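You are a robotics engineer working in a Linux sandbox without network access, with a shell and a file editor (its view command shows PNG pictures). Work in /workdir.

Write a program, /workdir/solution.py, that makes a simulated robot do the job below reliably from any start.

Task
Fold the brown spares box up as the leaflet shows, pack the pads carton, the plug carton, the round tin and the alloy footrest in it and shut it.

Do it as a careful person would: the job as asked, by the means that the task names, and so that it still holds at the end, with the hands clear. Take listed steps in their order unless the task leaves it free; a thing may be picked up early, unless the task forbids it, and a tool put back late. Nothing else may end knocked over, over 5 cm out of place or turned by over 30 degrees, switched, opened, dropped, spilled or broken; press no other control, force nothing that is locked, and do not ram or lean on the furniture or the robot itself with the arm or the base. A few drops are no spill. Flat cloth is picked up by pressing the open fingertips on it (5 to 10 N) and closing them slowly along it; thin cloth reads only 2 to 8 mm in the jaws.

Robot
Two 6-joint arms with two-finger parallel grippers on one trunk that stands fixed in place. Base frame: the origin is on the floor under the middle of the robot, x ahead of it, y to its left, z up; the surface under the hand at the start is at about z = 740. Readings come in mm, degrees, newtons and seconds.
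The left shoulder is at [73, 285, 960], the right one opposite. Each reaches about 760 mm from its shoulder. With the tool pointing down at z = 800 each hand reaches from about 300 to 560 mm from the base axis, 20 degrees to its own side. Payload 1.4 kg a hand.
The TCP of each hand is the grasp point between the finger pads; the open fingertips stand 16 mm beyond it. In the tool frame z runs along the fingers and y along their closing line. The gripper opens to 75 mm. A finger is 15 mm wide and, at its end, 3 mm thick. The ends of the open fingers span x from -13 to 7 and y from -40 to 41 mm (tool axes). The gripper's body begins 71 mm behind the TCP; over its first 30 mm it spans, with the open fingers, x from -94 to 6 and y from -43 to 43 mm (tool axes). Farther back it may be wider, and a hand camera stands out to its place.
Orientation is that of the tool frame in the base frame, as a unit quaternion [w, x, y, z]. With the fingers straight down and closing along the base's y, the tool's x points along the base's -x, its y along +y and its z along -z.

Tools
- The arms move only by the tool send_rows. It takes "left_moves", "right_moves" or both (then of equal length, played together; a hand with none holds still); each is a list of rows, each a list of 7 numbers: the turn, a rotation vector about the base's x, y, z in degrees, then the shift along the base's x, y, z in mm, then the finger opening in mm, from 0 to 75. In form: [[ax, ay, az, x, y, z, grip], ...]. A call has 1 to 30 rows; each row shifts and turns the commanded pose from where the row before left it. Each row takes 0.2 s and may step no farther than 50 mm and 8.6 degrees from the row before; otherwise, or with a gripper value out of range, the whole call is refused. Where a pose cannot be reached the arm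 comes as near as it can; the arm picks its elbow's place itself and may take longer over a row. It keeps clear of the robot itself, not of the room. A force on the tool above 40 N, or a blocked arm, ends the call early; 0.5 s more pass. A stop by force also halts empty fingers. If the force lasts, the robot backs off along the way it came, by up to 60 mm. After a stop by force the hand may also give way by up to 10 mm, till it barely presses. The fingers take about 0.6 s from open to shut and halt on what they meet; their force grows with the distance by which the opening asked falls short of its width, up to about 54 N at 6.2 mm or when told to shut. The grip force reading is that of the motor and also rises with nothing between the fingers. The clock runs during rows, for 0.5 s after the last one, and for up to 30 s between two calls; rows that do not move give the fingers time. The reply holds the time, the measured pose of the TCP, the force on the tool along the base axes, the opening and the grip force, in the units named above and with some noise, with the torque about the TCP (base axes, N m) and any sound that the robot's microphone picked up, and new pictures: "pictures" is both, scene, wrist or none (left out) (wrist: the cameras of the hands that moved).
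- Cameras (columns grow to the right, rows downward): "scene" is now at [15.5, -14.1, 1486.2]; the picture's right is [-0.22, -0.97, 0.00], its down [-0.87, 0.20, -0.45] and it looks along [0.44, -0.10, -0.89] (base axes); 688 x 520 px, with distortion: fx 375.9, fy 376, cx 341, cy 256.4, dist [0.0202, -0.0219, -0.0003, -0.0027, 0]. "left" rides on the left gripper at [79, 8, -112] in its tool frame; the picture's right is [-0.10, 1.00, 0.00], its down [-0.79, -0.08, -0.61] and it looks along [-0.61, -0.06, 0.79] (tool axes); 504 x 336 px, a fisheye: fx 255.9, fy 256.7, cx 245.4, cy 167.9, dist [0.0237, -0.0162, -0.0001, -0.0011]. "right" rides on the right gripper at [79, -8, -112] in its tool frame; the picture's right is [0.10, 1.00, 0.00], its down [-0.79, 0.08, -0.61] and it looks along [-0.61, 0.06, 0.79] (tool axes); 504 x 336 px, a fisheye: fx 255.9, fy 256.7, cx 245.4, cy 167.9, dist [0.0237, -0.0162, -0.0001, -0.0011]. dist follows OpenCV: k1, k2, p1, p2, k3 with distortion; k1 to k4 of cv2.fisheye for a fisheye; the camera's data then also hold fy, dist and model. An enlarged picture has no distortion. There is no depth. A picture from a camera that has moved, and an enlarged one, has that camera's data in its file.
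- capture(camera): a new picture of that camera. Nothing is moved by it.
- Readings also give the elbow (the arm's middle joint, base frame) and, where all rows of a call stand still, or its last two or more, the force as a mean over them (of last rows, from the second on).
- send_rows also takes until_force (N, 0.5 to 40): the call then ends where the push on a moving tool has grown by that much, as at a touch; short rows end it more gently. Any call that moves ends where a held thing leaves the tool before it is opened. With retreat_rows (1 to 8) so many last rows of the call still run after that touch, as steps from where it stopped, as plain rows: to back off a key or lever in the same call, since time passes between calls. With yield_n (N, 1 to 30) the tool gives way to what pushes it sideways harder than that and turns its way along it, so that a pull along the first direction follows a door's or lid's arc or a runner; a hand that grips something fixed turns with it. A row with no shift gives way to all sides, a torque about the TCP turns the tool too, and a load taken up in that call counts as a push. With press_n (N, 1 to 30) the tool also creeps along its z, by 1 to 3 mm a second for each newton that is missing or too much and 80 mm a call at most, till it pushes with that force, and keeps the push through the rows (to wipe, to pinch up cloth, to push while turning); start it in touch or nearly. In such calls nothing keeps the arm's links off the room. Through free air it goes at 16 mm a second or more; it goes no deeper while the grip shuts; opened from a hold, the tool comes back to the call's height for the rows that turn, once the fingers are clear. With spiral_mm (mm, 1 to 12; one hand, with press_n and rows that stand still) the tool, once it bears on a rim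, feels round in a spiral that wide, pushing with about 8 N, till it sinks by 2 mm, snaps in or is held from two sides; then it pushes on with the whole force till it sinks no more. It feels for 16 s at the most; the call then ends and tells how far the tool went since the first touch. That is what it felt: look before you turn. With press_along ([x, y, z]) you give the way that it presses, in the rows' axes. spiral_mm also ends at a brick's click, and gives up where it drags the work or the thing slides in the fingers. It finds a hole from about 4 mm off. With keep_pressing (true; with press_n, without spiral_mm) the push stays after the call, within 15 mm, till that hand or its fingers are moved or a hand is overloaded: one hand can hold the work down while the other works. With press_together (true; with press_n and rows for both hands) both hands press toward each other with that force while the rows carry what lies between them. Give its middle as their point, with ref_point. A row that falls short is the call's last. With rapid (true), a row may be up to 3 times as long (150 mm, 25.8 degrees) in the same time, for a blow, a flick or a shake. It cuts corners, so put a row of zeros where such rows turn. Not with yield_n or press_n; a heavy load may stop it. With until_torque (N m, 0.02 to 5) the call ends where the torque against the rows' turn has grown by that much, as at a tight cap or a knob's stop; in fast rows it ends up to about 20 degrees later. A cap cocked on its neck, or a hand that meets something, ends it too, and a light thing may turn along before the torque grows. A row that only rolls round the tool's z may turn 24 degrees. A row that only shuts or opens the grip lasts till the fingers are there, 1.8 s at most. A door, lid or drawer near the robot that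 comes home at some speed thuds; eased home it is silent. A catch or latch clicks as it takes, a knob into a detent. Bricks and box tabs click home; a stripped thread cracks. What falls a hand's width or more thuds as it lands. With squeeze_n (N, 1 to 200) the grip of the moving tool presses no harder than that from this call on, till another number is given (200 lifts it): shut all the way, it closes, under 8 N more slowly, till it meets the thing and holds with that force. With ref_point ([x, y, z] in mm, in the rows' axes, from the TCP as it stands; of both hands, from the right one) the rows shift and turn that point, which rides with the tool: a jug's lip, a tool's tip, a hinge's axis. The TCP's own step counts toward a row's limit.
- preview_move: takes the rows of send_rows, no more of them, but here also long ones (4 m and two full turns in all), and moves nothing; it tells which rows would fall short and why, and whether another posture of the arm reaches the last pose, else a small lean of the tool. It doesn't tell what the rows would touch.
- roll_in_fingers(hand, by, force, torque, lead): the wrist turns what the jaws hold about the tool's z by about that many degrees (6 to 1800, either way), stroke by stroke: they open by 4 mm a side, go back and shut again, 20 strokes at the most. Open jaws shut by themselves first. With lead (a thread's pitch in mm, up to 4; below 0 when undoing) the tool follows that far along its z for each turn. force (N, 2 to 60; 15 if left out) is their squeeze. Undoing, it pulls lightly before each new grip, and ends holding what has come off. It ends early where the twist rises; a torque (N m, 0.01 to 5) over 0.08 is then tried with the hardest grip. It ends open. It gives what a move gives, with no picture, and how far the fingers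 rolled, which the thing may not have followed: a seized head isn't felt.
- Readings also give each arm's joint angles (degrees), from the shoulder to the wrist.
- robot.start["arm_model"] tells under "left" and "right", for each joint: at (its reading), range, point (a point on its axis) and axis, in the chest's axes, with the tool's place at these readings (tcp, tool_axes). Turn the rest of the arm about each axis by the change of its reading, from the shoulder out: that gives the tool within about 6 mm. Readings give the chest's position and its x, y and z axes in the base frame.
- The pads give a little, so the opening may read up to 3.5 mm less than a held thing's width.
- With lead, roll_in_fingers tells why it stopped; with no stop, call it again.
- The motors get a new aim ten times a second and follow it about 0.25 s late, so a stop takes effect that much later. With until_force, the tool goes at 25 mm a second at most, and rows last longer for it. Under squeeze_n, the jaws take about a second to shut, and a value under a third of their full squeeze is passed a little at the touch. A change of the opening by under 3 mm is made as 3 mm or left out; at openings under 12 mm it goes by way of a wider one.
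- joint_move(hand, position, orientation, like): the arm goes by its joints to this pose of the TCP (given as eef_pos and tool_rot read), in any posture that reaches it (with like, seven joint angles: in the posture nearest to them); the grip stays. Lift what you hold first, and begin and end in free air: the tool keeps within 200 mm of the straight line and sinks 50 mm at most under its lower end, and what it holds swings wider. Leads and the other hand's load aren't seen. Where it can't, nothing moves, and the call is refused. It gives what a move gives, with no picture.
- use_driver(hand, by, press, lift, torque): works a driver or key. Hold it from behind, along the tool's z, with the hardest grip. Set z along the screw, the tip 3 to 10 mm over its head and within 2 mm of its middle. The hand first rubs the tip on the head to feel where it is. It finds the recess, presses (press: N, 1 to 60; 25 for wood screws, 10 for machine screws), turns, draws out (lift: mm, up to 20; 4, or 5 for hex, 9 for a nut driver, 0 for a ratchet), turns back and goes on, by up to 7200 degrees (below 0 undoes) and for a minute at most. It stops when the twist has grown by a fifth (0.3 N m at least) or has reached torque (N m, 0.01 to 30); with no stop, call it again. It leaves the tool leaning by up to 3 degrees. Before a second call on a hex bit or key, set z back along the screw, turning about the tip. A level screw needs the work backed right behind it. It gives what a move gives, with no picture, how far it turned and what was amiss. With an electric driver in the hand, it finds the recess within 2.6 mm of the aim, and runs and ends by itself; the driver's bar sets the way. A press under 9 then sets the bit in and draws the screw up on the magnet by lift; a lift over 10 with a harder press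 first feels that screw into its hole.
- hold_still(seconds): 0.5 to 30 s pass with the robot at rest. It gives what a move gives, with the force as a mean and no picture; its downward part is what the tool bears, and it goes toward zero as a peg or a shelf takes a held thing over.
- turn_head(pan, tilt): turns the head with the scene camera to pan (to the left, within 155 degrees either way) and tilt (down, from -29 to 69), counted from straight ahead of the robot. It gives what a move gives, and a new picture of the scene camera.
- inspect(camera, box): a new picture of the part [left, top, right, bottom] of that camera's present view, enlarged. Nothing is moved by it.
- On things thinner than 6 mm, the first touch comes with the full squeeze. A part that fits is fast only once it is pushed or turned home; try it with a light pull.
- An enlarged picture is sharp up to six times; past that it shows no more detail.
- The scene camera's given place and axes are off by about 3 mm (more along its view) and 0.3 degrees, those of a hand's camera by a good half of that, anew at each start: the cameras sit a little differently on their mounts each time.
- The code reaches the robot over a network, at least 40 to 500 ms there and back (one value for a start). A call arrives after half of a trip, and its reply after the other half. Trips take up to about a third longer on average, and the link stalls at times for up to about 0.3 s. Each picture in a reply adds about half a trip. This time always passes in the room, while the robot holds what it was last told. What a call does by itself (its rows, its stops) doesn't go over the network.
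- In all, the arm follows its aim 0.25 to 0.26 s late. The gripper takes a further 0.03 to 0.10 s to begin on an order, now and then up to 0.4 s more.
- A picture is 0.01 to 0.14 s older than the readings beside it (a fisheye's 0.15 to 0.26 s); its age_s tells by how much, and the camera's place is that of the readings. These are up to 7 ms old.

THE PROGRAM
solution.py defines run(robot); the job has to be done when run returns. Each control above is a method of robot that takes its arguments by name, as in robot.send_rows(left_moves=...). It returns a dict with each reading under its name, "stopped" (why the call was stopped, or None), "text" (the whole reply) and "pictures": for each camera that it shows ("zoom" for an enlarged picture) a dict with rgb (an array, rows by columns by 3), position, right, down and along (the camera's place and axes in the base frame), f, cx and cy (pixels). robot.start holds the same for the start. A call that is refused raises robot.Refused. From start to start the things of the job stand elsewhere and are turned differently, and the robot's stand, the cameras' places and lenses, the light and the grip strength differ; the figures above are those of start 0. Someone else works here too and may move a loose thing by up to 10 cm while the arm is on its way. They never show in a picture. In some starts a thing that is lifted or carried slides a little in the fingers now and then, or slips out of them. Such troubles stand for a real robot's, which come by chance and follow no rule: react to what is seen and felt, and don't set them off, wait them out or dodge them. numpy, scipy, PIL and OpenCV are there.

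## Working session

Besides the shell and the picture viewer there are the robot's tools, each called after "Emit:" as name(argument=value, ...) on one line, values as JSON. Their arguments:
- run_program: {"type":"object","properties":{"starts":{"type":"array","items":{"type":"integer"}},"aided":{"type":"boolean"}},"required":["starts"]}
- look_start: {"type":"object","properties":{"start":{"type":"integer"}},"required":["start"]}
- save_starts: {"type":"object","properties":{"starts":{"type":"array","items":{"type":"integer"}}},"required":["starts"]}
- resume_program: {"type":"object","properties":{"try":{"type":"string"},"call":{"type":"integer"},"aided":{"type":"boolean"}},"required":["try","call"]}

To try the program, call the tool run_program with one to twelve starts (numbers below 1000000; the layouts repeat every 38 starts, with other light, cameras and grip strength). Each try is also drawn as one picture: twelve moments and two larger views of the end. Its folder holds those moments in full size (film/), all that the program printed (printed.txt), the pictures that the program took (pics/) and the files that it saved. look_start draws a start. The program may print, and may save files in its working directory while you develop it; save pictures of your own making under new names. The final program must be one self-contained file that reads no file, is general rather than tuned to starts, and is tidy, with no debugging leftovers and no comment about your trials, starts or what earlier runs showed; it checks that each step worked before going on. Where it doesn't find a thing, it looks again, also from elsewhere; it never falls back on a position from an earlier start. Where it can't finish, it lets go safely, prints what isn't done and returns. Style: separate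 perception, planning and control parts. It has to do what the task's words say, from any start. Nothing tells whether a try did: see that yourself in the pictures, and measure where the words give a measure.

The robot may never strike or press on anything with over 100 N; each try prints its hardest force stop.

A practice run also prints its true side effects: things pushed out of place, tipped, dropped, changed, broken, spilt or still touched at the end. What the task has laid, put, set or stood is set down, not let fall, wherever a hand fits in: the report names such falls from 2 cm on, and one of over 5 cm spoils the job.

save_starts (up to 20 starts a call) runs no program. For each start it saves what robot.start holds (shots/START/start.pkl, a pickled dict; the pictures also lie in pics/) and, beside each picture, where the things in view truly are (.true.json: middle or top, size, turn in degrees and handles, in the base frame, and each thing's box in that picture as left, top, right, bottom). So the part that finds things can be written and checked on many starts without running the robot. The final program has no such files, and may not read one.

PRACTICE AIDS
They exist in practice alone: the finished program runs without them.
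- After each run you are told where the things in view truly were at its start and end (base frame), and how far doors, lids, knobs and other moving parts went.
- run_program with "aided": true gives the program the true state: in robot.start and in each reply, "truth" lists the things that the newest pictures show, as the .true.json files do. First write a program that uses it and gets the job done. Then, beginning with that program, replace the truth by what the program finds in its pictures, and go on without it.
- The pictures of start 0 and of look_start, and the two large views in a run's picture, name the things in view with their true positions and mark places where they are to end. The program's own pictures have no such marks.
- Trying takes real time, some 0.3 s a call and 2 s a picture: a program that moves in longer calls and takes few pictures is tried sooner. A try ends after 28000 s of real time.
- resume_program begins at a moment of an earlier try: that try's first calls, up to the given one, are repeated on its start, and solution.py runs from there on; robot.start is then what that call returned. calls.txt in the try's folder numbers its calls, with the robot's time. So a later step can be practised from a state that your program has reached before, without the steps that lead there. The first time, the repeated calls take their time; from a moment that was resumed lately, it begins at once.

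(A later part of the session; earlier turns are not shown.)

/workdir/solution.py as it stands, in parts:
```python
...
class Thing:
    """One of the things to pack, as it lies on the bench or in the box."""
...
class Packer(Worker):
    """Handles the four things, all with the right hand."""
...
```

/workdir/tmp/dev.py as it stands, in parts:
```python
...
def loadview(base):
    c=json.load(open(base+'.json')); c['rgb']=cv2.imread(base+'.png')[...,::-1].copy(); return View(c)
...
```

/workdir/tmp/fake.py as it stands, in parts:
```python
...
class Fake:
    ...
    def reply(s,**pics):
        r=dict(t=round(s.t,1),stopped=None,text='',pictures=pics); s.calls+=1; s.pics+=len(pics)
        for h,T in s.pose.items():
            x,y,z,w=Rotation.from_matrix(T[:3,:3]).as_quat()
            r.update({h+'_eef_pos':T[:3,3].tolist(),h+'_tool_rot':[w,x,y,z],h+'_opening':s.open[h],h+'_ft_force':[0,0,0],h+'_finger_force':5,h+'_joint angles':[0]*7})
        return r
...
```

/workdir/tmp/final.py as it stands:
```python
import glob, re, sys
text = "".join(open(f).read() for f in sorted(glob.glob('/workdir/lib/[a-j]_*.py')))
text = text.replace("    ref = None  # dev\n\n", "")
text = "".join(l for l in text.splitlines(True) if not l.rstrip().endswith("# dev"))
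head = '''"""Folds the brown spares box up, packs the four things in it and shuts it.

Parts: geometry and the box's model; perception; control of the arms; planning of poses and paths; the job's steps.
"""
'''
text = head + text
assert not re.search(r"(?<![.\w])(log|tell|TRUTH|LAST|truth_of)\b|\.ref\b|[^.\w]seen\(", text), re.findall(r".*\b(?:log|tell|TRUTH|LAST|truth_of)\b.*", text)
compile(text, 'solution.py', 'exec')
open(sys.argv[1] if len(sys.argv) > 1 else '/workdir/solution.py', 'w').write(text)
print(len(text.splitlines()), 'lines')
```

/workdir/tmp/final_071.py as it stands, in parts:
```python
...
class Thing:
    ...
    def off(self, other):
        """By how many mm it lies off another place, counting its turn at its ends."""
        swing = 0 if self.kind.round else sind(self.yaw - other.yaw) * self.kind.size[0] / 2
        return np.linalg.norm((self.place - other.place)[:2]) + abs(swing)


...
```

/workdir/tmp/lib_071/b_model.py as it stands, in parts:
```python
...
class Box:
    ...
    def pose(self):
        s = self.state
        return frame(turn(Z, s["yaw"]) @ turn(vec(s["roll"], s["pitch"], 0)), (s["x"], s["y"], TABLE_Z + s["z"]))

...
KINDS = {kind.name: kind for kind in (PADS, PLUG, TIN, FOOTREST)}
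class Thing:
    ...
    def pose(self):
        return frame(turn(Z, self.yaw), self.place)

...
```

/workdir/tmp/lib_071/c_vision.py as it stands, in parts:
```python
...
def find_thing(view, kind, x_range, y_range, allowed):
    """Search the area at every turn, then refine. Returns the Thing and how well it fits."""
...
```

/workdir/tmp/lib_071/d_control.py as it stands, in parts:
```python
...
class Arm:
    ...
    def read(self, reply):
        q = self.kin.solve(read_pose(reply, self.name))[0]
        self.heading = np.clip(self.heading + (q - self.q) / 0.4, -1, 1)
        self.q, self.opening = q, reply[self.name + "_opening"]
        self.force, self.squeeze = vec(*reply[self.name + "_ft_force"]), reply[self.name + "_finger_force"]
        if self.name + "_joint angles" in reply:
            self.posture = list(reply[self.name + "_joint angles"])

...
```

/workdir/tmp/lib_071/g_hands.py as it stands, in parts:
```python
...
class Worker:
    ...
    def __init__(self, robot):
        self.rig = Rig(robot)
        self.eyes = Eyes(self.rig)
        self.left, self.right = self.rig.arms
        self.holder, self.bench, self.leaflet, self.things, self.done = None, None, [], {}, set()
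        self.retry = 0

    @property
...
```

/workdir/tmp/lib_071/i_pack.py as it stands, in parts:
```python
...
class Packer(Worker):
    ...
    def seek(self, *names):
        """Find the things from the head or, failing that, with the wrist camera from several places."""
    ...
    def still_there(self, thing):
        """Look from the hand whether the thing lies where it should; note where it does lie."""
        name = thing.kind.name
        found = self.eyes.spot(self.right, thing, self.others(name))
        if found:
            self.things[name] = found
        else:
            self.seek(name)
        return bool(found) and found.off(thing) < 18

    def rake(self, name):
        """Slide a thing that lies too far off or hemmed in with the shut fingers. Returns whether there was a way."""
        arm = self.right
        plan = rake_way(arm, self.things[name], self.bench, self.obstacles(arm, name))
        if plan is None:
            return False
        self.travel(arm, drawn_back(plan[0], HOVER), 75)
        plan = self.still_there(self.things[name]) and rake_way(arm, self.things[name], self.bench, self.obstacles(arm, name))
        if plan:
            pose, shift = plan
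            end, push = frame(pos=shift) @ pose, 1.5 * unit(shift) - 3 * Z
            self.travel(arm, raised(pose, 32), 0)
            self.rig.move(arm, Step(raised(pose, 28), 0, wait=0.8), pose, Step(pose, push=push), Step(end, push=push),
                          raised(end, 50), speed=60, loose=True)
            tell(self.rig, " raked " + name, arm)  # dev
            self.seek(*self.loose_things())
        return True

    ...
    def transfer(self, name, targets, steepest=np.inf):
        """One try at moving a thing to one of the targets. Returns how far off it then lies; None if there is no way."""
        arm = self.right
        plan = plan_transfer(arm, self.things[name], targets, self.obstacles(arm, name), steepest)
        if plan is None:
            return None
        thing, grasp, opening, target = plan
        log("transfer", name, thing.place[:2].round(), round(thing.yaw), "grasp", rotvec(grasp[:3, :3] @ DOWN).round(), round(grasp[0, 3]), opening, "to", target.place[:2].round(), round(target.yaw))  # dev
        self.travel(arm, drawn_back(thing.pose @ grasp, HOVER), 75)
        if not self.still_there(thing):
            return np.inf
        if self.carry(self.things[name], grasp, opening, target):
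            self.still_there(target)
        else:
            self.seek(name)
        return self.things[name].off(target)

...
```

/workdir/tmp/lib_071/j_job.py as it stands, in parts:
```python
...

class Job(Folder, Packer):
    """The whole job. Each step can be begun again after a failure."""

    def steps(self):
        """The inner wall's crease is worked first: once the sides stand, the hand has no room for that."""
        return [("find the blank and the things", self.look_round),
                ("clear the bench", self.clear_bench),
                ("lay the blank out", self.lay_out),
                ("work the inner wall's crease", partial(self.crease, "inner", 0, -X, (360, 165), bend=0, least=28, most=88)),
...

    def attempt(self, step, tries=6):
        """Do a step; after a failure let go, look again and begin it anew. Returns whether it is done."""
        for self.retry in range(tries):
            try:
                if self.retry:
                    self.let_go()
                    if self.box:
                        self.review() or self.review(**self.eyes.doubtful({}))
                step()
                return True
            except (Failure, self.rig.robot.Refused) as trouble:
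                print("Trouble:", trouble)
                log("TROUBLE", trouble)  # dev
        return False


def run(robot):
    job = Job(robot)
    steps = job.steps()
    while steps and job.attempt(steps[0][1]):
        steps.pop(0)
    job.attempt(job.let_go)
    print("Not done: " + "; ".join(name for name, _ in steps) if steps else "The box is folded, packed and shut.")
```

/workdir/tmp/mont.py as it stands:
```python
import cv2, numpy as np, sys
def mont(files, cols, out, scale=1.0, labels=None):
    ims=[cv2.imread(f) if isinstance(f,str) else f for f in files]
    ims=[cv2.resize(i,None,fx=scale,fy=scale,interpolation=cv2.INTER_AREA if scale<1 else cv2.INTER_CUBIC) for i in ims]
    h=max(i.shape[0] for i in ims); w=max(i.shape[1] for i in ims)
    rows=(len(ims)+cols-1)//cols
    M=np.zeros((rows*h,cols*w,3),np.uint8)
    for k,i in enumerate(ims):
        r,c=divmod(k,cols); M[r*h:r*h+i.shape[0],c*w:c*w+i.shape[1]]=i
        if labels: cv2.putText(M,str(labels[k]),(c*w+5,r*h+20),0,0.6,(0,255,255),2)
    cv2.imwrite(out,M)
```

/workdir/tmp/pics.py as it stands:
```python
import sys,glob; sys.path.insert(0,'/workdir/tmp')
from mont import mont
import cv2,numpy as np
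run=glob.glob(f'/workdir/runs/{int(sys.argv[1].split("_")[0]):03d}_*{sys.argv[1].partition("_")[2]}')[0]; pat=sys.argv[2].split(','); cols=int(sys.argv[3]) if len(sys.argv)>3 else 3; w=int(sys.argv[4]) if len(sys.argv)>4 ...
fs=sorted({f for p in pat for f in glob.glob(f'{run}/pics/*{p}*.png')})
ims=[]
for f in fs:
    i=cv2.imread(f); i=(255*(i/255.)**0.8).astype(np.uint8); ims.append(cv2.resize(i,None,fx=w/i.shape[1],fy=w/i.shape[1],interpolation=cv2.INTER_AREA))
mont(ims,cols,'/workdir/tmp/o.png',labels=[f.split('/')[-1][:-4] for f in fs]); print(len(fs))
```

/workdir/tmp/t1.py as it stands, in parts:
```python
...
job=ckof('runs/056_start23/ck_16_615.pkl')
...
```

```bash
cd /workdir; python3 tmp/pics.py 071_start134 057_right,059_right,062_right,065_right,067_right,070_right,088_zoom,134_right,139_right 3 430; cp tmp/o.png tmp/o134.png; python3 tmp/pics.py 071_start143 719_right,722_zoom,724_right,801_zoom,806_zoom,808_right,866_zoom,888_zoom,893_right 3 520
```

```text
9
9
```

View /workdir/tmp/o134.png

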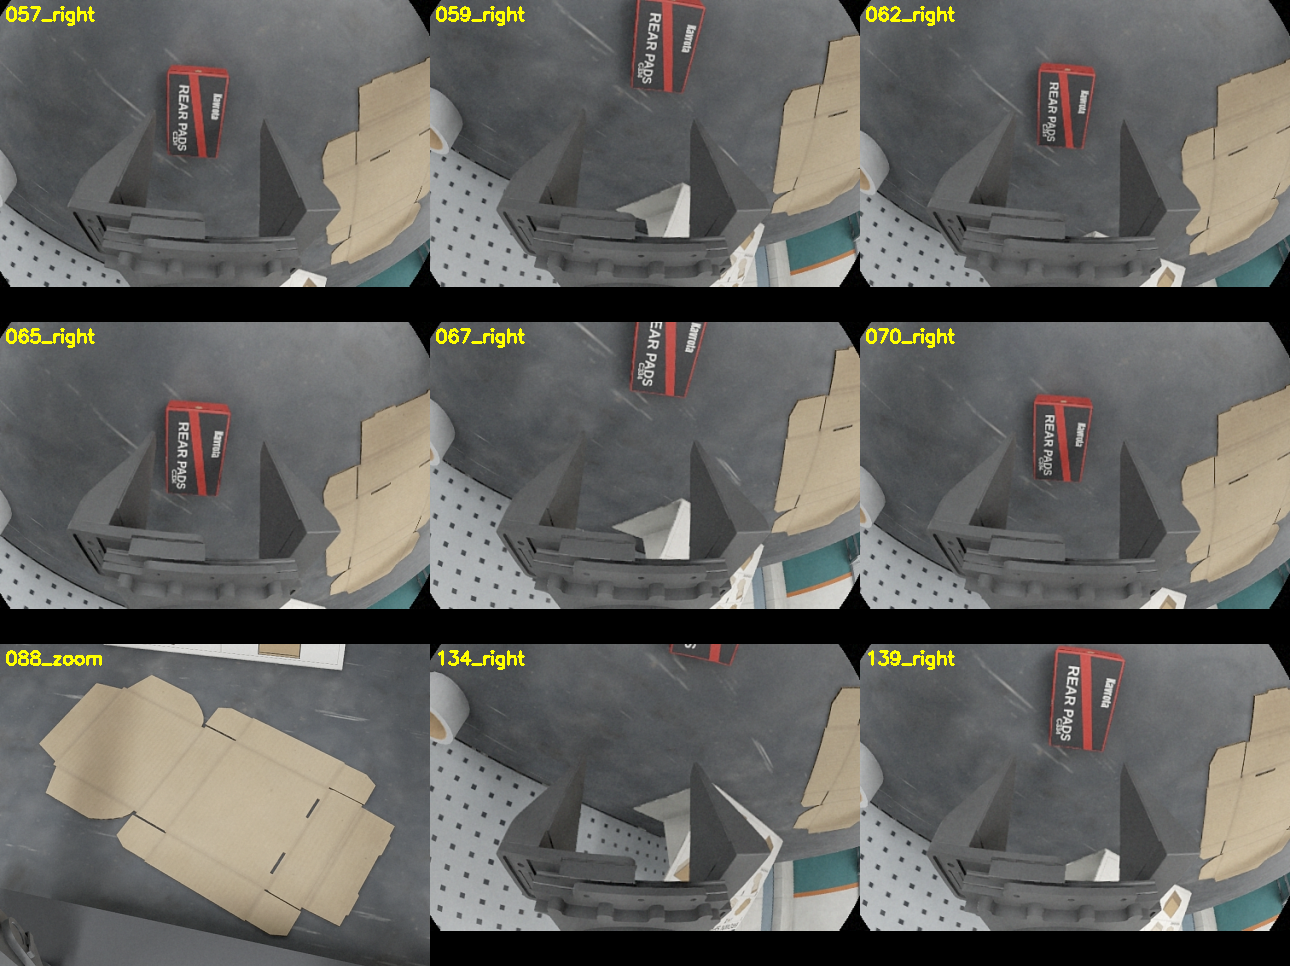

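View /workdir/tmp/o.png

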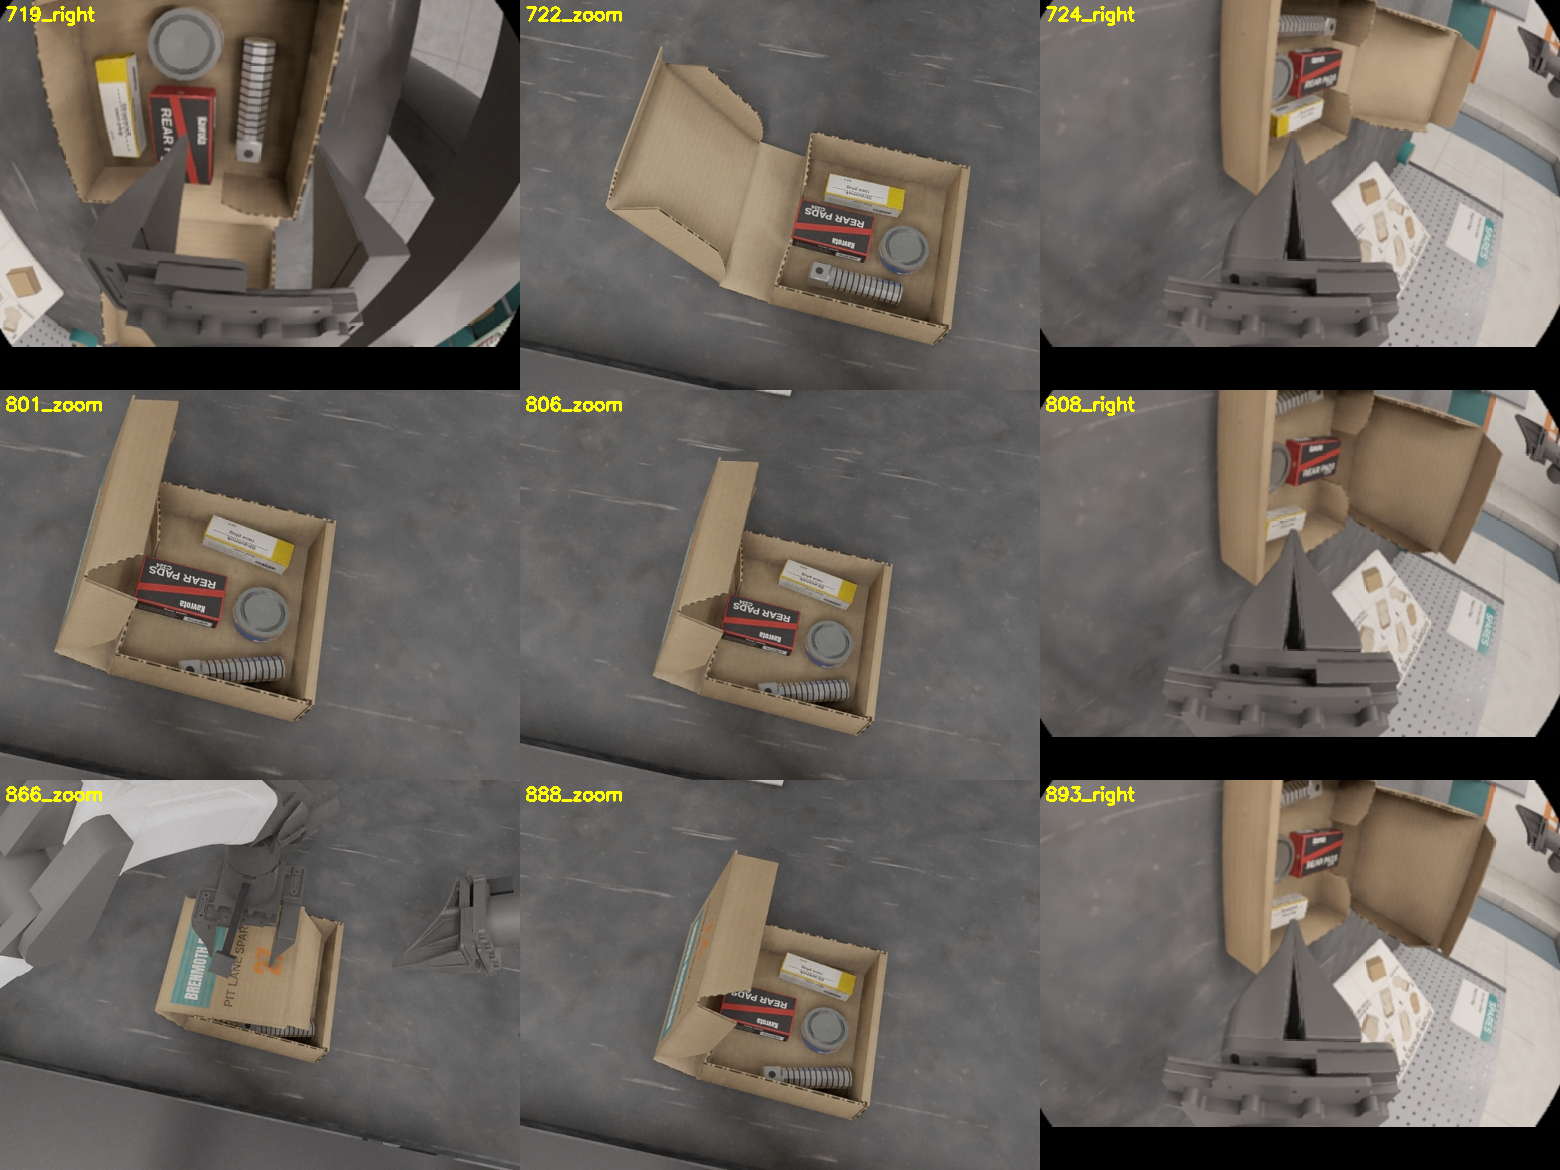

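```bash
cd /workdir; cat > tmp/t134.py <<'E'
exec(open('/workdir/tmp/dev.py').read())
k=KINDS['pads carton']
for p in ('057','059','062','065','067','070','072','139','177'):
    v=loadview(f'runs/071_start134/pics/{p}_right')
    t,s=find_thing(v,k,(413,663),(-295,-45),lambda x,y:np.ones(x.shape,bool))
    print(p,t.place,t.yaw,round(s,3),v.pose[:3,3],np.round(v.pose[:3,2],2).tolist())
E
timeout 60 python3 tmp/t134.py; grep -n "def wrist" -A22 lib/e_eyes.py; grep -n "def off" -A8 lib/b_model.py; sed -n 112,140p lib/b_model.py; grep -n "def plan_transfer" -A28 lib/f_plan.py; cat exp/common.py | head -90
```

```text
057 [ 565. -147.  740.] 39.0 0.777 [ 471.8 -222.1  926.1] [0.48, 0.49, -0.73]
059 [ 527.5 -164.5  740. ] 41.0 0.724 [ 476.5 -237.2  904.5] [0.59, 0.57, -0.57]
062 [ 543.5 -154.   740. ] 39.0 0.753 [ 453.9 -236.   928.8] [0.49, 0.48, -0.73]
065 [ 580.  -136.5  740. ] -141.0 0.593 [ 478.1 -224.6  922.2] [0.49, 0.49, -0.72]
067 [ 526.5 -167.   740. ] 41.0 0.543 [ 493.1 -224.1  903.3] [0.58, 0.58, -0.57]
070 [ 542.5 -155.5  740. ] 39.0 0.763 [ 452.6 -235.8  921.6] [0.47, 0.48, -0.74]
072 [ 572.5 -144.   740. ] 40.0 0.712 [ 474.1 -222.9  927.1] [0.49, 0.49, -0.72]
139 [ 552.5 -154.   740. ] 40.0 0.778 [ 491.9 -219.7  914.1] [0.58, 0.54, -0.61]
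177 [ 542.  -157.5  740. ] 40.0 0.77 [ 471.  -233.6  898.4] [0.57, 0.58, -0.58]
35:    def wrist(self, arm):
36-        reply = self.robot.capture(camera=arm.name)
37-        TRUTH.update(truth_of(reply))  # dev
38-        view = View(reply["pictures"][arm.name])
39-        view.pose = arm.pose @ arm.mount
40-        return view
41-
42-    def robot_hulls(self, viewer=None):
43-        """Convex point sets that cover both arms, without the camera that is looking."""
44-        hulls = []
45-        for arm in self.rig.arms:
46-            parts = hand_parts(arm.opening)
47-            hulls += [apply(arm.pose, part) for part in (parts[:3] if arm is viewer else parts)]
48-            if arm is not viewer:
49-                hulls += arm_parts(arm.kin, arm.q)
50-        return hulls
51-
52-    def blocker(self, viewer=None, margin=4.0):
53-        hulls = self.robot_hulls(viewer)
54-        fixed = None if viewer is None else (viewer.pose @ viewer.mount)[:3, 3]
55-
56-        def blocked(points, eye):
57-            if fixed is not None:
155:    def off(self, other):
156-        """By how many mm it lies off another place, counting its turn at its ends."""
157-        swing = 0 if self.kind.round else sind(self.yaw - other.yaw) * self.kind.size[0] / 2
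158-        return np.linalg.norm((self.place - other.place)[:2]) + abs(swing)
159-
160-
161-LEAFLET_WIDTH = 420.0
162-LEAFLET = np.array(corners((0, 185), (-210, 210), (0,)) + corners((92,), (-210, 210), (265,)), float)
    return list(zip(loop, np.roll(loop, -1, 0)))


class Kind:
    """What a thing looks like from above, x along its length: its edges and printed lines, the patch in which it has
    its own shade, and the height at which these lie."""

    def __init__(self, name, size, level, lines, shade=None, patch=None):
        self.name, self.size, self.level, self.round = name, vec(*size), level, size[0] == size[1]
        self.lines, self.shade, self.patch = np.array(lines, float), shade, patch


BAND = np.array([(-41, -8), (41, 5.5), (41, 12.5), (-41, -1)])
PADS = Kind("pads carton", (82, 48, 21), 21, sides(rectangle(-40.5, 40.5, -23.8, 23.8)) + sides(BAND)[::2], "red", BAND)
PLUG = Kind("plug carton", (85, 26, 20), 20,
            sides(rectangle(-42.5, 42.5, -13, 13)) + [((-25.3, -13), (-25.3, 13)), ((-20, 3), (36, 3))],
            "yellow", rectangle(-42.5, -25.3, -13, 13))
TIN = Kind("round tin", (48, 48, 20), 20, sides(circle(24)) + sides(circle(19.3)) + sides(circle(16.3)))
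FOOTREST = Kind("alloy footrest", (96, 20, 20), 18,
                sides(rectangle(-48, -29.5, -9.5, 9.5)) + sides(circle(3.8, -38.7))
                + [((x, -5), (x, 5)) for x in np.arange(-26, 47, 3.0)], "ribbed", rectangle(-28, 47, -10, 10))
KINDS = {kind.name: kind for kind in (PADS, PLUG, TIN, FOOTREST)}


class Thing:
    """One of the things to pack, as it lies on the bench or in the box."""

    def __init__(self, kind, x, y, yaw, floor=0.0):
        self.kind, self.place, self.yaw = kind, vec(x, y, TABLE_Z + floor), yaw
294:def plan_transfer(arm, thing, targets, obstacles, steepest):
295-    """The thing as the jaws face it, the grasp, the opening to come down with and the target; None if there is no way."""
296-    width = thing.kind.size[1]
297-    standing = [hull for hull in obstacles if hull[:, 2].max() > TABLE_Z + 6]
298-    for faced, grasp in grasps(thing, steepest):
299-        for opening in (width + 22, width + 13):
300-            if hand_fits(arm, faced.pose @ grasp, opening, standing, 2.0):
301-                for target in targets:
302-                    if (clearance([target.hull()], standing, 2.0) >= 2 and hand_fits(arm, target.pose @ grasp, width + 9, standing, 0.5)
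303-                            and carry_way(arm, grasp, faced, target, standing)):
304-                        return faced, grasp, opening, target
305-                break
306-    return None
307-
308-
309-def frees(arm, thing, shift, bench, obstacles):
310-    """Whether the thing slides clear by this shift, to a place on the bench where the hand can take it."""
311-    end = Thing(thing.kind, *(thing.place + shift)[:2], thing.yaw)
312-    return (np.all(end.hull().min(0)[:2] > np.add(bench, 4)) and clearance([np.r_[thing.hull(-4), end.hull(-4)]], obstacles, 1.0) > 0.5
313-            and any(hand_fits(arm, faced.pose @ grasp, thing.kind.size[1] + 17, obstacles, 2.0) for faced, grasp in grasps(end, 30)))
314-
315-
316-def rake_way(arm, thing, bench, obstacles):
317-    """The shut fingers behind a thing that cannot be taken where it lies, and their shift that brings it nearer or into the
318-    open; None if there is no way."""
319-    standing = [hull for hull in obstacles if hull[:, 2].max() > TABLE_Z + 6]
320-    out = (thing.place - arm.kin.base) * (1, 1, 0)
321-    across = thing.pose[:3, 1] * np.sign(thing.pose[:3, 1] @ out)
322-    inward = -across if across @ unit(out) > 0.7 and not thing.kind.round else -unit(out)


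# ---------------------------------------------------------------- development helpers
import json, time
np.set_printoptions(linewidth=220, suppress=True, precision=1)
LOGF = open('log.txt', 'w')
SHORT = {'left side':'near','right side':'far','left front ear':'near_front','right front ear':'far_front','left back ear':'near_back','right back ear':'far_back','front wall':'front','wall top':'top','inner wall':'inner','back wall':'back','lid':'lid','lid flap':'flap','left lid wing':'near_wing','right lid wing':'far_wing'}
def log(*a):
    LOGF.write(' '.join(str(x) for x in a) + '\n'); LOGF.flush()
ITEMS = {'pads carton': 'pads', 'plug carton': 'plug', 'round tin': 'tin', 'alloy footrest': 'rest'}
def truth_of(reply):
    t = reply.get('truth') or []
    if isinstance(t, dict): t = t.get('things', [])
    out = {}
    for x in t:
        n = x['name']
        if n == 'brown spares box': out['box'] = (*x['centre'], x['yaw'], x['tilt'])
        elif n in ITEMS: out[ITEMS[n]] = (*x['centre'], x['yaw'], x['tilt'])
        elif n[17:] in SHORT: out[SHORT[n[17:]]] = x['now']
    return out
LAST = {}
TRUTH = {}
def tell(rig, tag, arm=None, ref=None, at=(1.5, 0, 16)):
    s = f"[{rig.reply.get('t')}] {tag}"
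    if arm is not None and arm.name + '_moment' in rig.reply:
        dq = arm.kin.solve(arm.aim)[0] - arm.q; J = arm.kin.jacobian(arm.q)
        tau = -(np.degrees(J[:3].T @ arm.force) / 1000 + J[3:].T @ vec(*rig.reply[arm.name + '_moment']))
        with open('joints.txt', 'a') as f: f.write('%-22s dq %s tau %s lead %s trim %s\n' % (tag, dq.round(1), np.array2string(tau, precision=2), arm.lead.round(1), arm.trim.round(1)))
    if arm is not None:
        ref = inverse(ref) if ref is not None else np.eye(4)
        tip = apply(ref @ arm.pose, at)
        s += f" {arm.name[0]} g {arm.opening} gF {rig.reply.get(arm.name + '_finger_force'):.0f} tip {tip.round()} off {(tip - apply(ref @ arm.goal, at)).round()} rot {rotvec(arm.pose[:3, :3] @ arm.goal[:3, :3].T).round()} F {arm.force.round()} lag %.0f/%.0f" % distance(arm.aim, arm.kin.forward(arm.q))
    T = truth_of(rig.reply); TRUTH.update(T)
    new = {k: v for k, v in T.items() if np.abs(np.subtract(v, LAST.get(k, 0))).max() > (2.01 if k in ITEMS.values() else 1.5)}; LAST.update(new)
    text = rig.reply.get('text') or ''
    if rig.reply.get('stopped') or tag.strip()[:4] in ('palm', 'home', 'shut'):
        with open('stops.txt', 'a') as f: f.write(tag + '\n' + text[:2500] + '\n')
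    log(s.replace('. ', ' ').replace('.]', ']').replace('  ', ' '), '|', ' '.join(f'{k}={v:.0f}' if np.ndim(v) == 0 else (k if k != 'box' else '') + '(%d %d %d %d %d)' % v for k, v in new.items()), (rig.reply.get('stopped') or '').split(' (the read')[0].split('; the comm')[0].replace('stopped in ', 'STOP ').replace('the force on the tool passed its limit at', 'F').replace('the arm was ', ''))
def seen(eyes, arm, ok, names=()):
    b = eyes.box; T = TRUTH; t = T.get('box', (0,) * 5)
    log('   look', arm.name[0] if arm else 'HEAD', ok, '#%d' % getattr(eyes.robot, 'calls', 0), 'n', eyes.fit.count, 'sup %.2f' % eyes.fit.support, 'chi %.0f' % LAST.get('chi', (0,))[0], 'box %.0f %.0f %.1f (%d %d %d)' % (b['x'], b['y'], b['yaw'], t[0], t[1], t[3]), ' '.join('%s %.0f(%.0f)' % (k, b[k], T.get(k, 0)) for k in PANELS if k in names or abs(b[k] - T.get(k, b[k])) > 12))

import pickle, base64, io, zlib, os
class Counted:
    def __init__(self, robot, calls=0): self._r, self.calls, self.start, self.Refused = robot, calls, robot.start, robot.Refused
    def __getattr__(self, name):
        f = getattr(self._r, name)
        def g(*a, **k):
            self.calls += 1
            r = f(*a, **k)
            for line in (r.get('text') or '').split('\n'):
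                if any(w in line.lower() for w in ('sound', 'click', 'thud', 'heard', 'micro')): log('   SOUND', line[:120])
            return r
        return g
def _flat(o, seen):
    if isinstance(o, Counted): return ('@robot',)
    if type(o).__name__ in ('function', 'Fit'): return None
    if isinstance(o, np.ndarray): return None if o.size > 50000 else o
    if globals().get(type(o).__name__) is type(o):
        if id(o) in seen: return ('@ref', id(o))
        seen.add(id(o)); return ('@obj', id(o), type(o).__name__, _flat(o.__dict__, seen))
    if isinstance(o, dict): return {k: _flat(v, seen) for k, v in o.items()}
    if isinstance(o, (list, tuple)): return type(o)(_flat(v, seen) for v in o)
    return o
def _unflat(o, seen, robot):
    if isinstance(o, tuple) and o and isinstance(o[0], str) and o[0][:1] == '@':
        if o[0] == '@robot': return robot
        if o[0] == '@ref': return seen[o[1]]
        x = seen[o[1]] = object.__new__(globals()[o[2]]); x.__dict__.update(_unflat(o[3], seen, robot)); return x
    if isinstance(o, dict): return {k: _unflat(v, seen, robot) for k, v in o.items()}
    if isinstance(o, (list, tuple)): return type(o)(_unflat(v, seen, robot) for v in o)
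    return o
def checkpoint(name, job):
    robot = job.rig.robot
    open(f'ck_{name}_{robot.calls}.pkl', 'wb').write(pickle.dumps((robot.calls, _flat(job, set())))); log('CHECKPOINT', name, robot.calls)
def restore(robot):
    robot = Counted(robot)
    saved = [pickle.loads(zlib.decompress(base64.b64decode(c))) for c in CK]
    saved = [(calls, _unflat(job, {}, robot)) for calls, job in saved]
    robot.calls, job = min(saved, key=lambda s: abs(s[1].rig.reply['t'] - robot.start.get('t', s[1].rig.reply['t'])) + np.abs(np.subtract(s[1].rig.reply.get('left_eef_pos', 0), robot.start.get('left_eef_pos', 0))).sum())
    log('restored', robot.calls, job.rig.reply['t'], robot.start.get('t'))
    job.rig.take(robot.capture(camera='scene'))
    for a in job.rig.arms: a.__dict__.setdefault('stand_room', 8.0)
    if not hasattr(job.eyes, 'known'):
        job.eyes.known = set()
        if job.stage >= 12: job.eyes.expect(**LOCKED, near_wing=94.0, far_wing=94.0, near_back=92.0, far_back=92.0, flap=58.0)
    return job
CK = None
def peek(job, cam, point, half=22):
    """zoom of a wrist camera round a world point"""
```

```bash
cd /workdir; python3 - <<'E'
p='lib/i_pack.py'; s=open(p).read()
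s=s.replace('''        return bool(found) and found.off(thing) < 18

''','''        return bool(found) and found.off(thing) < 18

    def under_hand(self, thing):
        """Whether the hand may go down to the thing. Far out, the wrist camera sees it too flat to place it surely,
        so after three looks in vain the head looks again and its word counts."""
        name = thing.kind.name
        vain = self.vain_looks.pop(name, 0)
        if vain == 3 or self.still_there(thing):
            return True
        self.vain_looks[name] = vain + 1
        if vain == 2:
            self.seek(name)
        return False

''')
s=s.replace("plan = self.still_there(self.things[name]) and rake_way","plan = self.under_hand(self.things[name]) and rake_way")
s=s.replace("        if not self.still_there(thing):\n            return np.inf","        if not self.under_hand(thing):\n            return np.inf")
open(p,'w').write(s)
p='lib/g_hands.py'; s=open(p).read()
s=s.replace("        self.retry = 0\n","        self.retry, self.vain_looks = 0, {}\n",1)
open(p,'w').write(s)
E
python3 tmp/final.py tmp/final_072.py; diff tmp/final_071.py tmp/final_072.py; head -4 runs/071_start147/calls.txt; grep -n "robot.start\|\.start\[" tmp/final_072.py; grep -n "class Rig" -A22 tmp/final_072.py
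```

```text
2378 lines
1577c1577
<         self.retry = 0
---
>         self.retry, self.vain_looks = 0, {}
2132a2133,2144
>     def under_hand(self, thing):
>         """Whether the hand may go down to the thing. Far out, the wrist camera sees it too flat to place it surely,
>         so after three looks in vain the head looks again and its word counts."""
>         name = thing.kind.name
>         vain = self.vain_looks.pop(name, 0)
>         if vain == 3 or self.still_there(thing):
>             return True
>         self.vain_looks[name] = vain + 1
>         if vain == 2:
>             self.seek(name)
>         return False
> 
2140c2152
<         plan = self.still_there(self.things[name]) and rake_way(arm, self.things[name], self.bench, self.obstacles(arm, name))
---
>         plan = self.under_hand(self.things[name]) and rake_way(arm, self.things[name], self.bench, self.obstacles(arm, name))
2189c2201
<         if not self.still_there(thing):
---
>         if not self.under_hand(thing):
1 3.1 s send_rows
2 4.4 s turn_head
3 5.6 s inspect
4 6.6 s inspect
560:        box = self.start.changed(**{n: self.start[n] + v for n, v in zip(self.names, values)})
975:        self.left, self.right = Arm("left", robot.start), Arm("right", robot.start)
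977:        self.reply, self.heard = robot.start, ""
1067:        self.overview, self.known, self.fit = View(rig.robot.start["pictures"]["scene"]), set(), None
970:class Rig:
971-    """Sends paths to the robot and keeps both arms' state."""
972-
973-    def __init__(self, robot):
974-        self.robot = robot
975-        self.left, self.right = Arm("left", robot.start), Arm("right", robot.start)
976-        self.arms = (self.left, self.right)
977-        self.reply, self.heard = robot.start, ""
978-
979-    def other(self, arm):
980-        return self.right if arm is self.left else self.left
981-
982-    def take(self, reply):
983-        self.reply = reply
984-        self.heard += "".join(line for line in reply.get("text", "").splitlines() if line.startswith("heard"))
985-        for arm in self.arms:
986-            if arm.name + "_eef_pos" in reply:
987-                arm.read(reply)
988-        return reply
989-
990-    def move(self, arm, *steps, **options):
991-        return self.move_both({arm: steps}, **options)
992-
```

Emit:
save_starts(starts=[147,134])

```text
shots/147: start.pkl, pics/000_scene.true.json, pics/000_right.true.json, pics/000_left.true.json
shots/134: start.pkl, pics/000_scene.true.json, pics/000_right.true.json, pics/000_left.true.json
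```

```bash
cd /workdir; ls runs/071_start143/pics | grep png | tail -78 | head -24 | tr '\n' ' '; python3 tmp/pics.py 071_start143 620_left,625_left,631_left,641_zoom,643_right,653_zoom 3 520; sed -n 296,338p lib/h_fold.py; for r in 063 069 070 071; do for d in runs/${r}_*; do echo "$d $(tail -1 $d/calls.txt | cut -d' ' -f1,2) $(grep -c Trouble $d/printed.txt) $(grep Trouble $d/printed.txt | sort | uniq -c | sed 's/Trouble: //' | tr -s ' ' | tr '\n' ';' | cut -c1-150) $(grep -c 'Not done' $d/printed.txt)"; done; done
```

```text
493_left.png 503_left.png 509_left.png 511_left.png 520_left.png 530_left.png 539_left.png 548_left.png 561_left.png 568_left.png 570_left.png 579_left.png 588_left.png 590_left.png 598_left.png 607_left.png 620_left.png 625_left.png 631_left.png 640_scene.png 641_zoom.png 643_right.png 645_right.png 653_zoom.png 6
            return flap_grip(self.box, back, self.box["lid"] + bend)
        self.travel(arm, drawn_back(grip(self.box["back"]), 55), 40)
        self.look(arm, flap=(30, 75))
        start = self.box["back"]
        self.rig.move(arm, drawn_back(grip(start), 40), grip(start), speed=80, free=True)
        self.rig.move(arm, Step(grip(start), 0, wait=0.8))
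        tell(self.rig, " got flap", arm, self.box.pose)  # dev
        if arm.opening > 1:
            lift = [Step(grip(back, min(9, back / 2)), push=Z * 1.5) for back in range(8, 49, 8) if back > start]
            self.rig.move(arm, *takewhile(lambda step: arm.margin(step.pose) > 2, lift), speed=110)
            tell(self.rig, " lifted", arm, self.box.pose)  # dev
            self.rig.move(arm, grip(30, 4), grip(21), speed=110)
        self.rig.move(arm, Step(arm.goal, 40, wait=0.6), drawn_back(arm.goal, 55), speed=110)
        tell(self.rig, " let go")  # dev

    def push_lid(self, *rows):
        """Waypoints for the shut fingers that go under the raised lid and then follow it: folds, reach, lean and push."""
        low = max(6.5 + min(self.retry, 3), self.box["back"] - 14)
        first = frame(pos=self.box.pose[:3, 1] * 75) @ lid_touch(self.box, low, 0, 150, -55).pose
        self.travel(self.left, first, 0)
        return [lid_touch(self.box, back, max(lid, self.box["lid"]), *touch) for back, lid, *touch in
                ((low, 0, 150, -55), *(row for row in rows if row[0] > low + 10))]

    def raise_back(self):
        """Stand the back wall upright, and let it down again as far as it springs."""
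        arm = self.left
        self.hold(self.right, self.box.pose @ hand(0, (90, 25), (-20, -20, CARD)), 15)
        if self.box["back"] < 12:
            self.lift_lid()
            self.eyes.expect(back=20.0)
            self.look(arm, back=(0, 40))
        if self.box["back"] > 6:
            path = self.push_lid((30, 6, 135, -55), (50, 8, 115, -50), (70, 9, 105, -48, 2), (93, 12, 100, -48, 2))
            if self.rig.move(arm, *path, speed=110):
                raise Failure("the fingers did not get under the lid")
            tell(self.rig, " upright", arm)  # dev
            self.rig.move(arm, *(lid_touch(self.box, back, 0, reach, -50, 0) for back, reach in ((70, 105), (48, 115), (30, 140))),
                          speed=130)
            self.rig.move(arm, frame(pos=self.box.pose[:3, 1] * 70) @ arm.goal)
            self.eyes.expect(back=44.0)
        self.lift_off(self.right)
        tell(self.rig, "back")  # dev

runs/063_start38 695 1525.0 0  0
runs/063_start41 606 1563.1 0  0
runs/063_start43 636 1332.8 4  2 the lid does not stay shut; 1 the right arm cannot reach [ 440. -286. 860.]; 1 the right arm cannot reach [ 441. -286. 860.]; 0
runs/063_start47 702 1637.0 4  4 the lid does not stay shut; 0
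runs/063_start49 554 1354.6 4  4 the plug carton lies where the hand cannot take it; 0
runs/063_start50 656 1440.4 4  1 the left arm cannot reach [ 399. -149. 824.]; 2 the lid does not stay shut; 1 the right arm cannot reach [ 391. -403. 835.]; 0
runs/063_start55 877 1827.2 6  1 the left arm cannot reach [392. -93. 878.]; 2 the lid does not stay shut; 1 the near panel does not stay up; 1 the near_wing panel does not stay up 0
runs/063_start59 666 1468.5 4  3 the lid does not stay shut; 1 the right arm cannot reach [249. -68. 860.]; 0
runs/063_start62 807 1940.9 5  2 the lid does not stay shut; 1 the near panel does not stay up; 1 the right arm cannot reach [ 419. -280. 823.]; 1 the right arm cannot reach [ 436. 0
runs/063_start66 204 499.6 4  1 the right arm cannot reach [568. 28. 760.]; 1 the right arm cannot reach [569. -1. 760.]; 1 the right arm cannot reach [572. 30. 760.]; 1 the right 0
runs/063_start68 678 1423.6 4  1 the left arm cannot reach [ 369. -151. 818.]; 3 the lid does not stay shut; 0
runs/063_start74 734 1580.7 4  3 the lid does not stay shut; 1 the right arm cannot reach [ 440. -309. 860.]; 0
runs/069_start104 516 1080.1 4  4 the front wall has not locked; 0
runs/069_start106 607 1644.7 0  0
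runs/069_start112 679 1634.4 0  0
runs/069_start76 129 319.8 4  4 the left arm was stopped on its way; 0
runs/069_start79 586 1401.0 0  0
runs/069_start81 113 306.2 4  2 the left arm cannot reach [403. -42. 812.]; 1 the left arm cannot reach [403. -44. 812.]; 1 the left arm cannot reach [405. -42. 812.]; 0
runs/069_start85 658 1577.7 0  0
runs/069_start87 385 958.5 4  4 the front wall does not stay up; 0
runs/069_start88 728 1790.6 2  2 the front wall has not locked; 0
runs/069_start90 738 1666.1 1  1 the near_wing panel does not stay up; 0
runs/069_start93 611 1546.8 0  0
runs/069_start97 416 1037.0 4  1 the box is not seen clearly; 1 the left arm cannot reach [404. 752. 828.]; 2 the left arm cannot reach [404. 753. 828.]; 0
runs/070_start114 602 1401.0 0  0
runs/070_start116 596 1470.5 0  0
runs/070_start118 718 1751.1 2  2 the back wall does not stay up; 0
runs/070_start120 645 1725.2 1  1 the right arm was stopped on its way; 0
runs/070_start121 592 1436.7 0  0
runs/070_start122 619 1512.2 0  0
runs/070_start124 640 1672.8 0  0
runs/070_start127 1136 2960.9 6  6 the alloy footrest is not in the box; 0
runs/070_start129 662 1612.9 0  0
runs/070_start130 679 1753.3 1  1 the right arm was stopped on its way; 0
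runs/070_start132 677 1859.6 0  0
runs/070_start142 674 1644.1 0  0
runs/071_start133 589 1687.3 0  0
runs/071_start134 732 2147.5 3  3 the bench cannot be cleared; 0
runs/071_start136 604 1564.0 0  0
runs/071_start139 639 1820.7 0  0
runs/071_start140 596 1776.2 0  0
runs/071_start141 690 1682.0 0  0
runs/071_start143 1200 2869.6 6  6 the flap does not go inside the front wall; 1
runs/071_start145 611 1486.3 0  0
runs/071_start146 555 1333.0 0  0
runs/071_start147 373 1696.6 6  6 the bench cannot be cleared; 1
runs/071_start148 633 1509.5 0  0
runs/071_start149 610 1576.0 0  0
```

View /workdir/tmp/o.png

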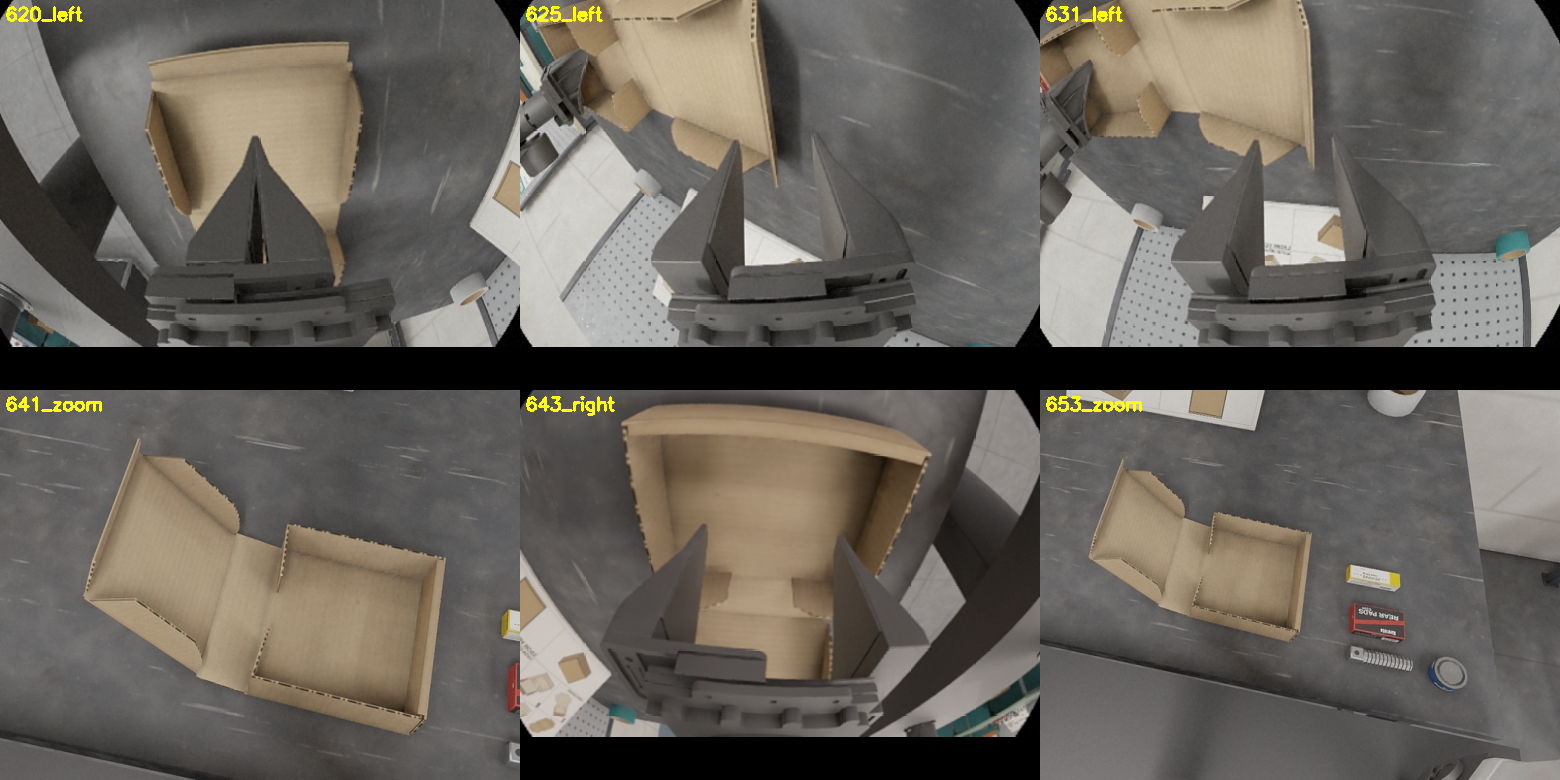

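```bash
cd /workdir; python3 - <<'E'
p='lib/j_job.py'; s=open(p).read()
s=s.replace('''class Job(Folder, Packer):''','''PATIENCE = 2000.0  # seconds after which a step that fails is not begun anew


class Job(Folder, Packer):''',1)
s=s.replace("def attempt(self, step, tries=6):","def attempt(self, step, tries=6, patience=PATIENCE):")
s=s.replace('''                log("TROUBLE", trouble)  # dev
''','''                log("TROUBLE", trouble)  # dev
                if self.rig.reply.get("t", 0) > patience:
                    break
''')
s=s.replace("job.attempt(job.let_go)","job.attempt(job.let_go, patience=np.inf)")
open(p,'w').write(s)
E
python3 tmp/final.py && cp solution.py tmp/final_072.py && diff tmp/final_071.py solution.py | tail -22
python3 - <<'E'
import types,importlib.util as u
sp=u.spec_from_file_location('s','/workdir/solution.py'); m=u.module_from_spec(sp); sp.loader.exec_module(m)
ev=[]
o=types.SimpleNamespace(vain_looks={},still_there=lambda t:ev.append('wrist'),seek=lambda n:ev.append('head'))
t=m.Thing(m.FOOTREST,0,0,0)
print([m.Packer.under_hand(o,t) for _ in range(5)],ev,o.vain_looks)
E
timeout 40 python3 tmp/fake.py 33 2>&1 | tail -4; cmp solution.py tmp/final_072.py && echo same
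```

```text
2383 lines
<         plan = self.still_there(self.things[name]) and rake_way(arm, self.things[name], self.bench, self.obstacles(arm, name))
---
>         plan = self.under_hand(self.things[name]) and rake_way(arm, self.things[name], self.bench, self.obstacles(arm, name))
2189c2201
<         if not self.still_there(thing):
---
>         if not self.under_hand(thing):
2249a2262,2264
> PATIENCE = 2000.0  # seconds after which a step that fails is not begun anew
> 
> 
2345c2360
<     def attempt(self, step, tries=6):
---
>     def attempt(self, step, tries=6, patience=PATIENCE):
2356a2372,2373
>                 if self.rig.reply.get("t", 0) > patience:
>                     break
2365c2382
<     job.attempt(job.let_go)
---
>     job.attempt(job.let_go, patience=np.inf)
[False, False, False, True, False] ['wrist', 'wrist', 'wrist', 'head', 'wrist'] {'alloy footrest': 1}
The box is folded, packed and shut.
33 dry run ended: t 1022 calls 401 pics 77 cpu 26 stage 0 leaflet [[738.0, -117.0], [694.0, 301.0]]
same
```

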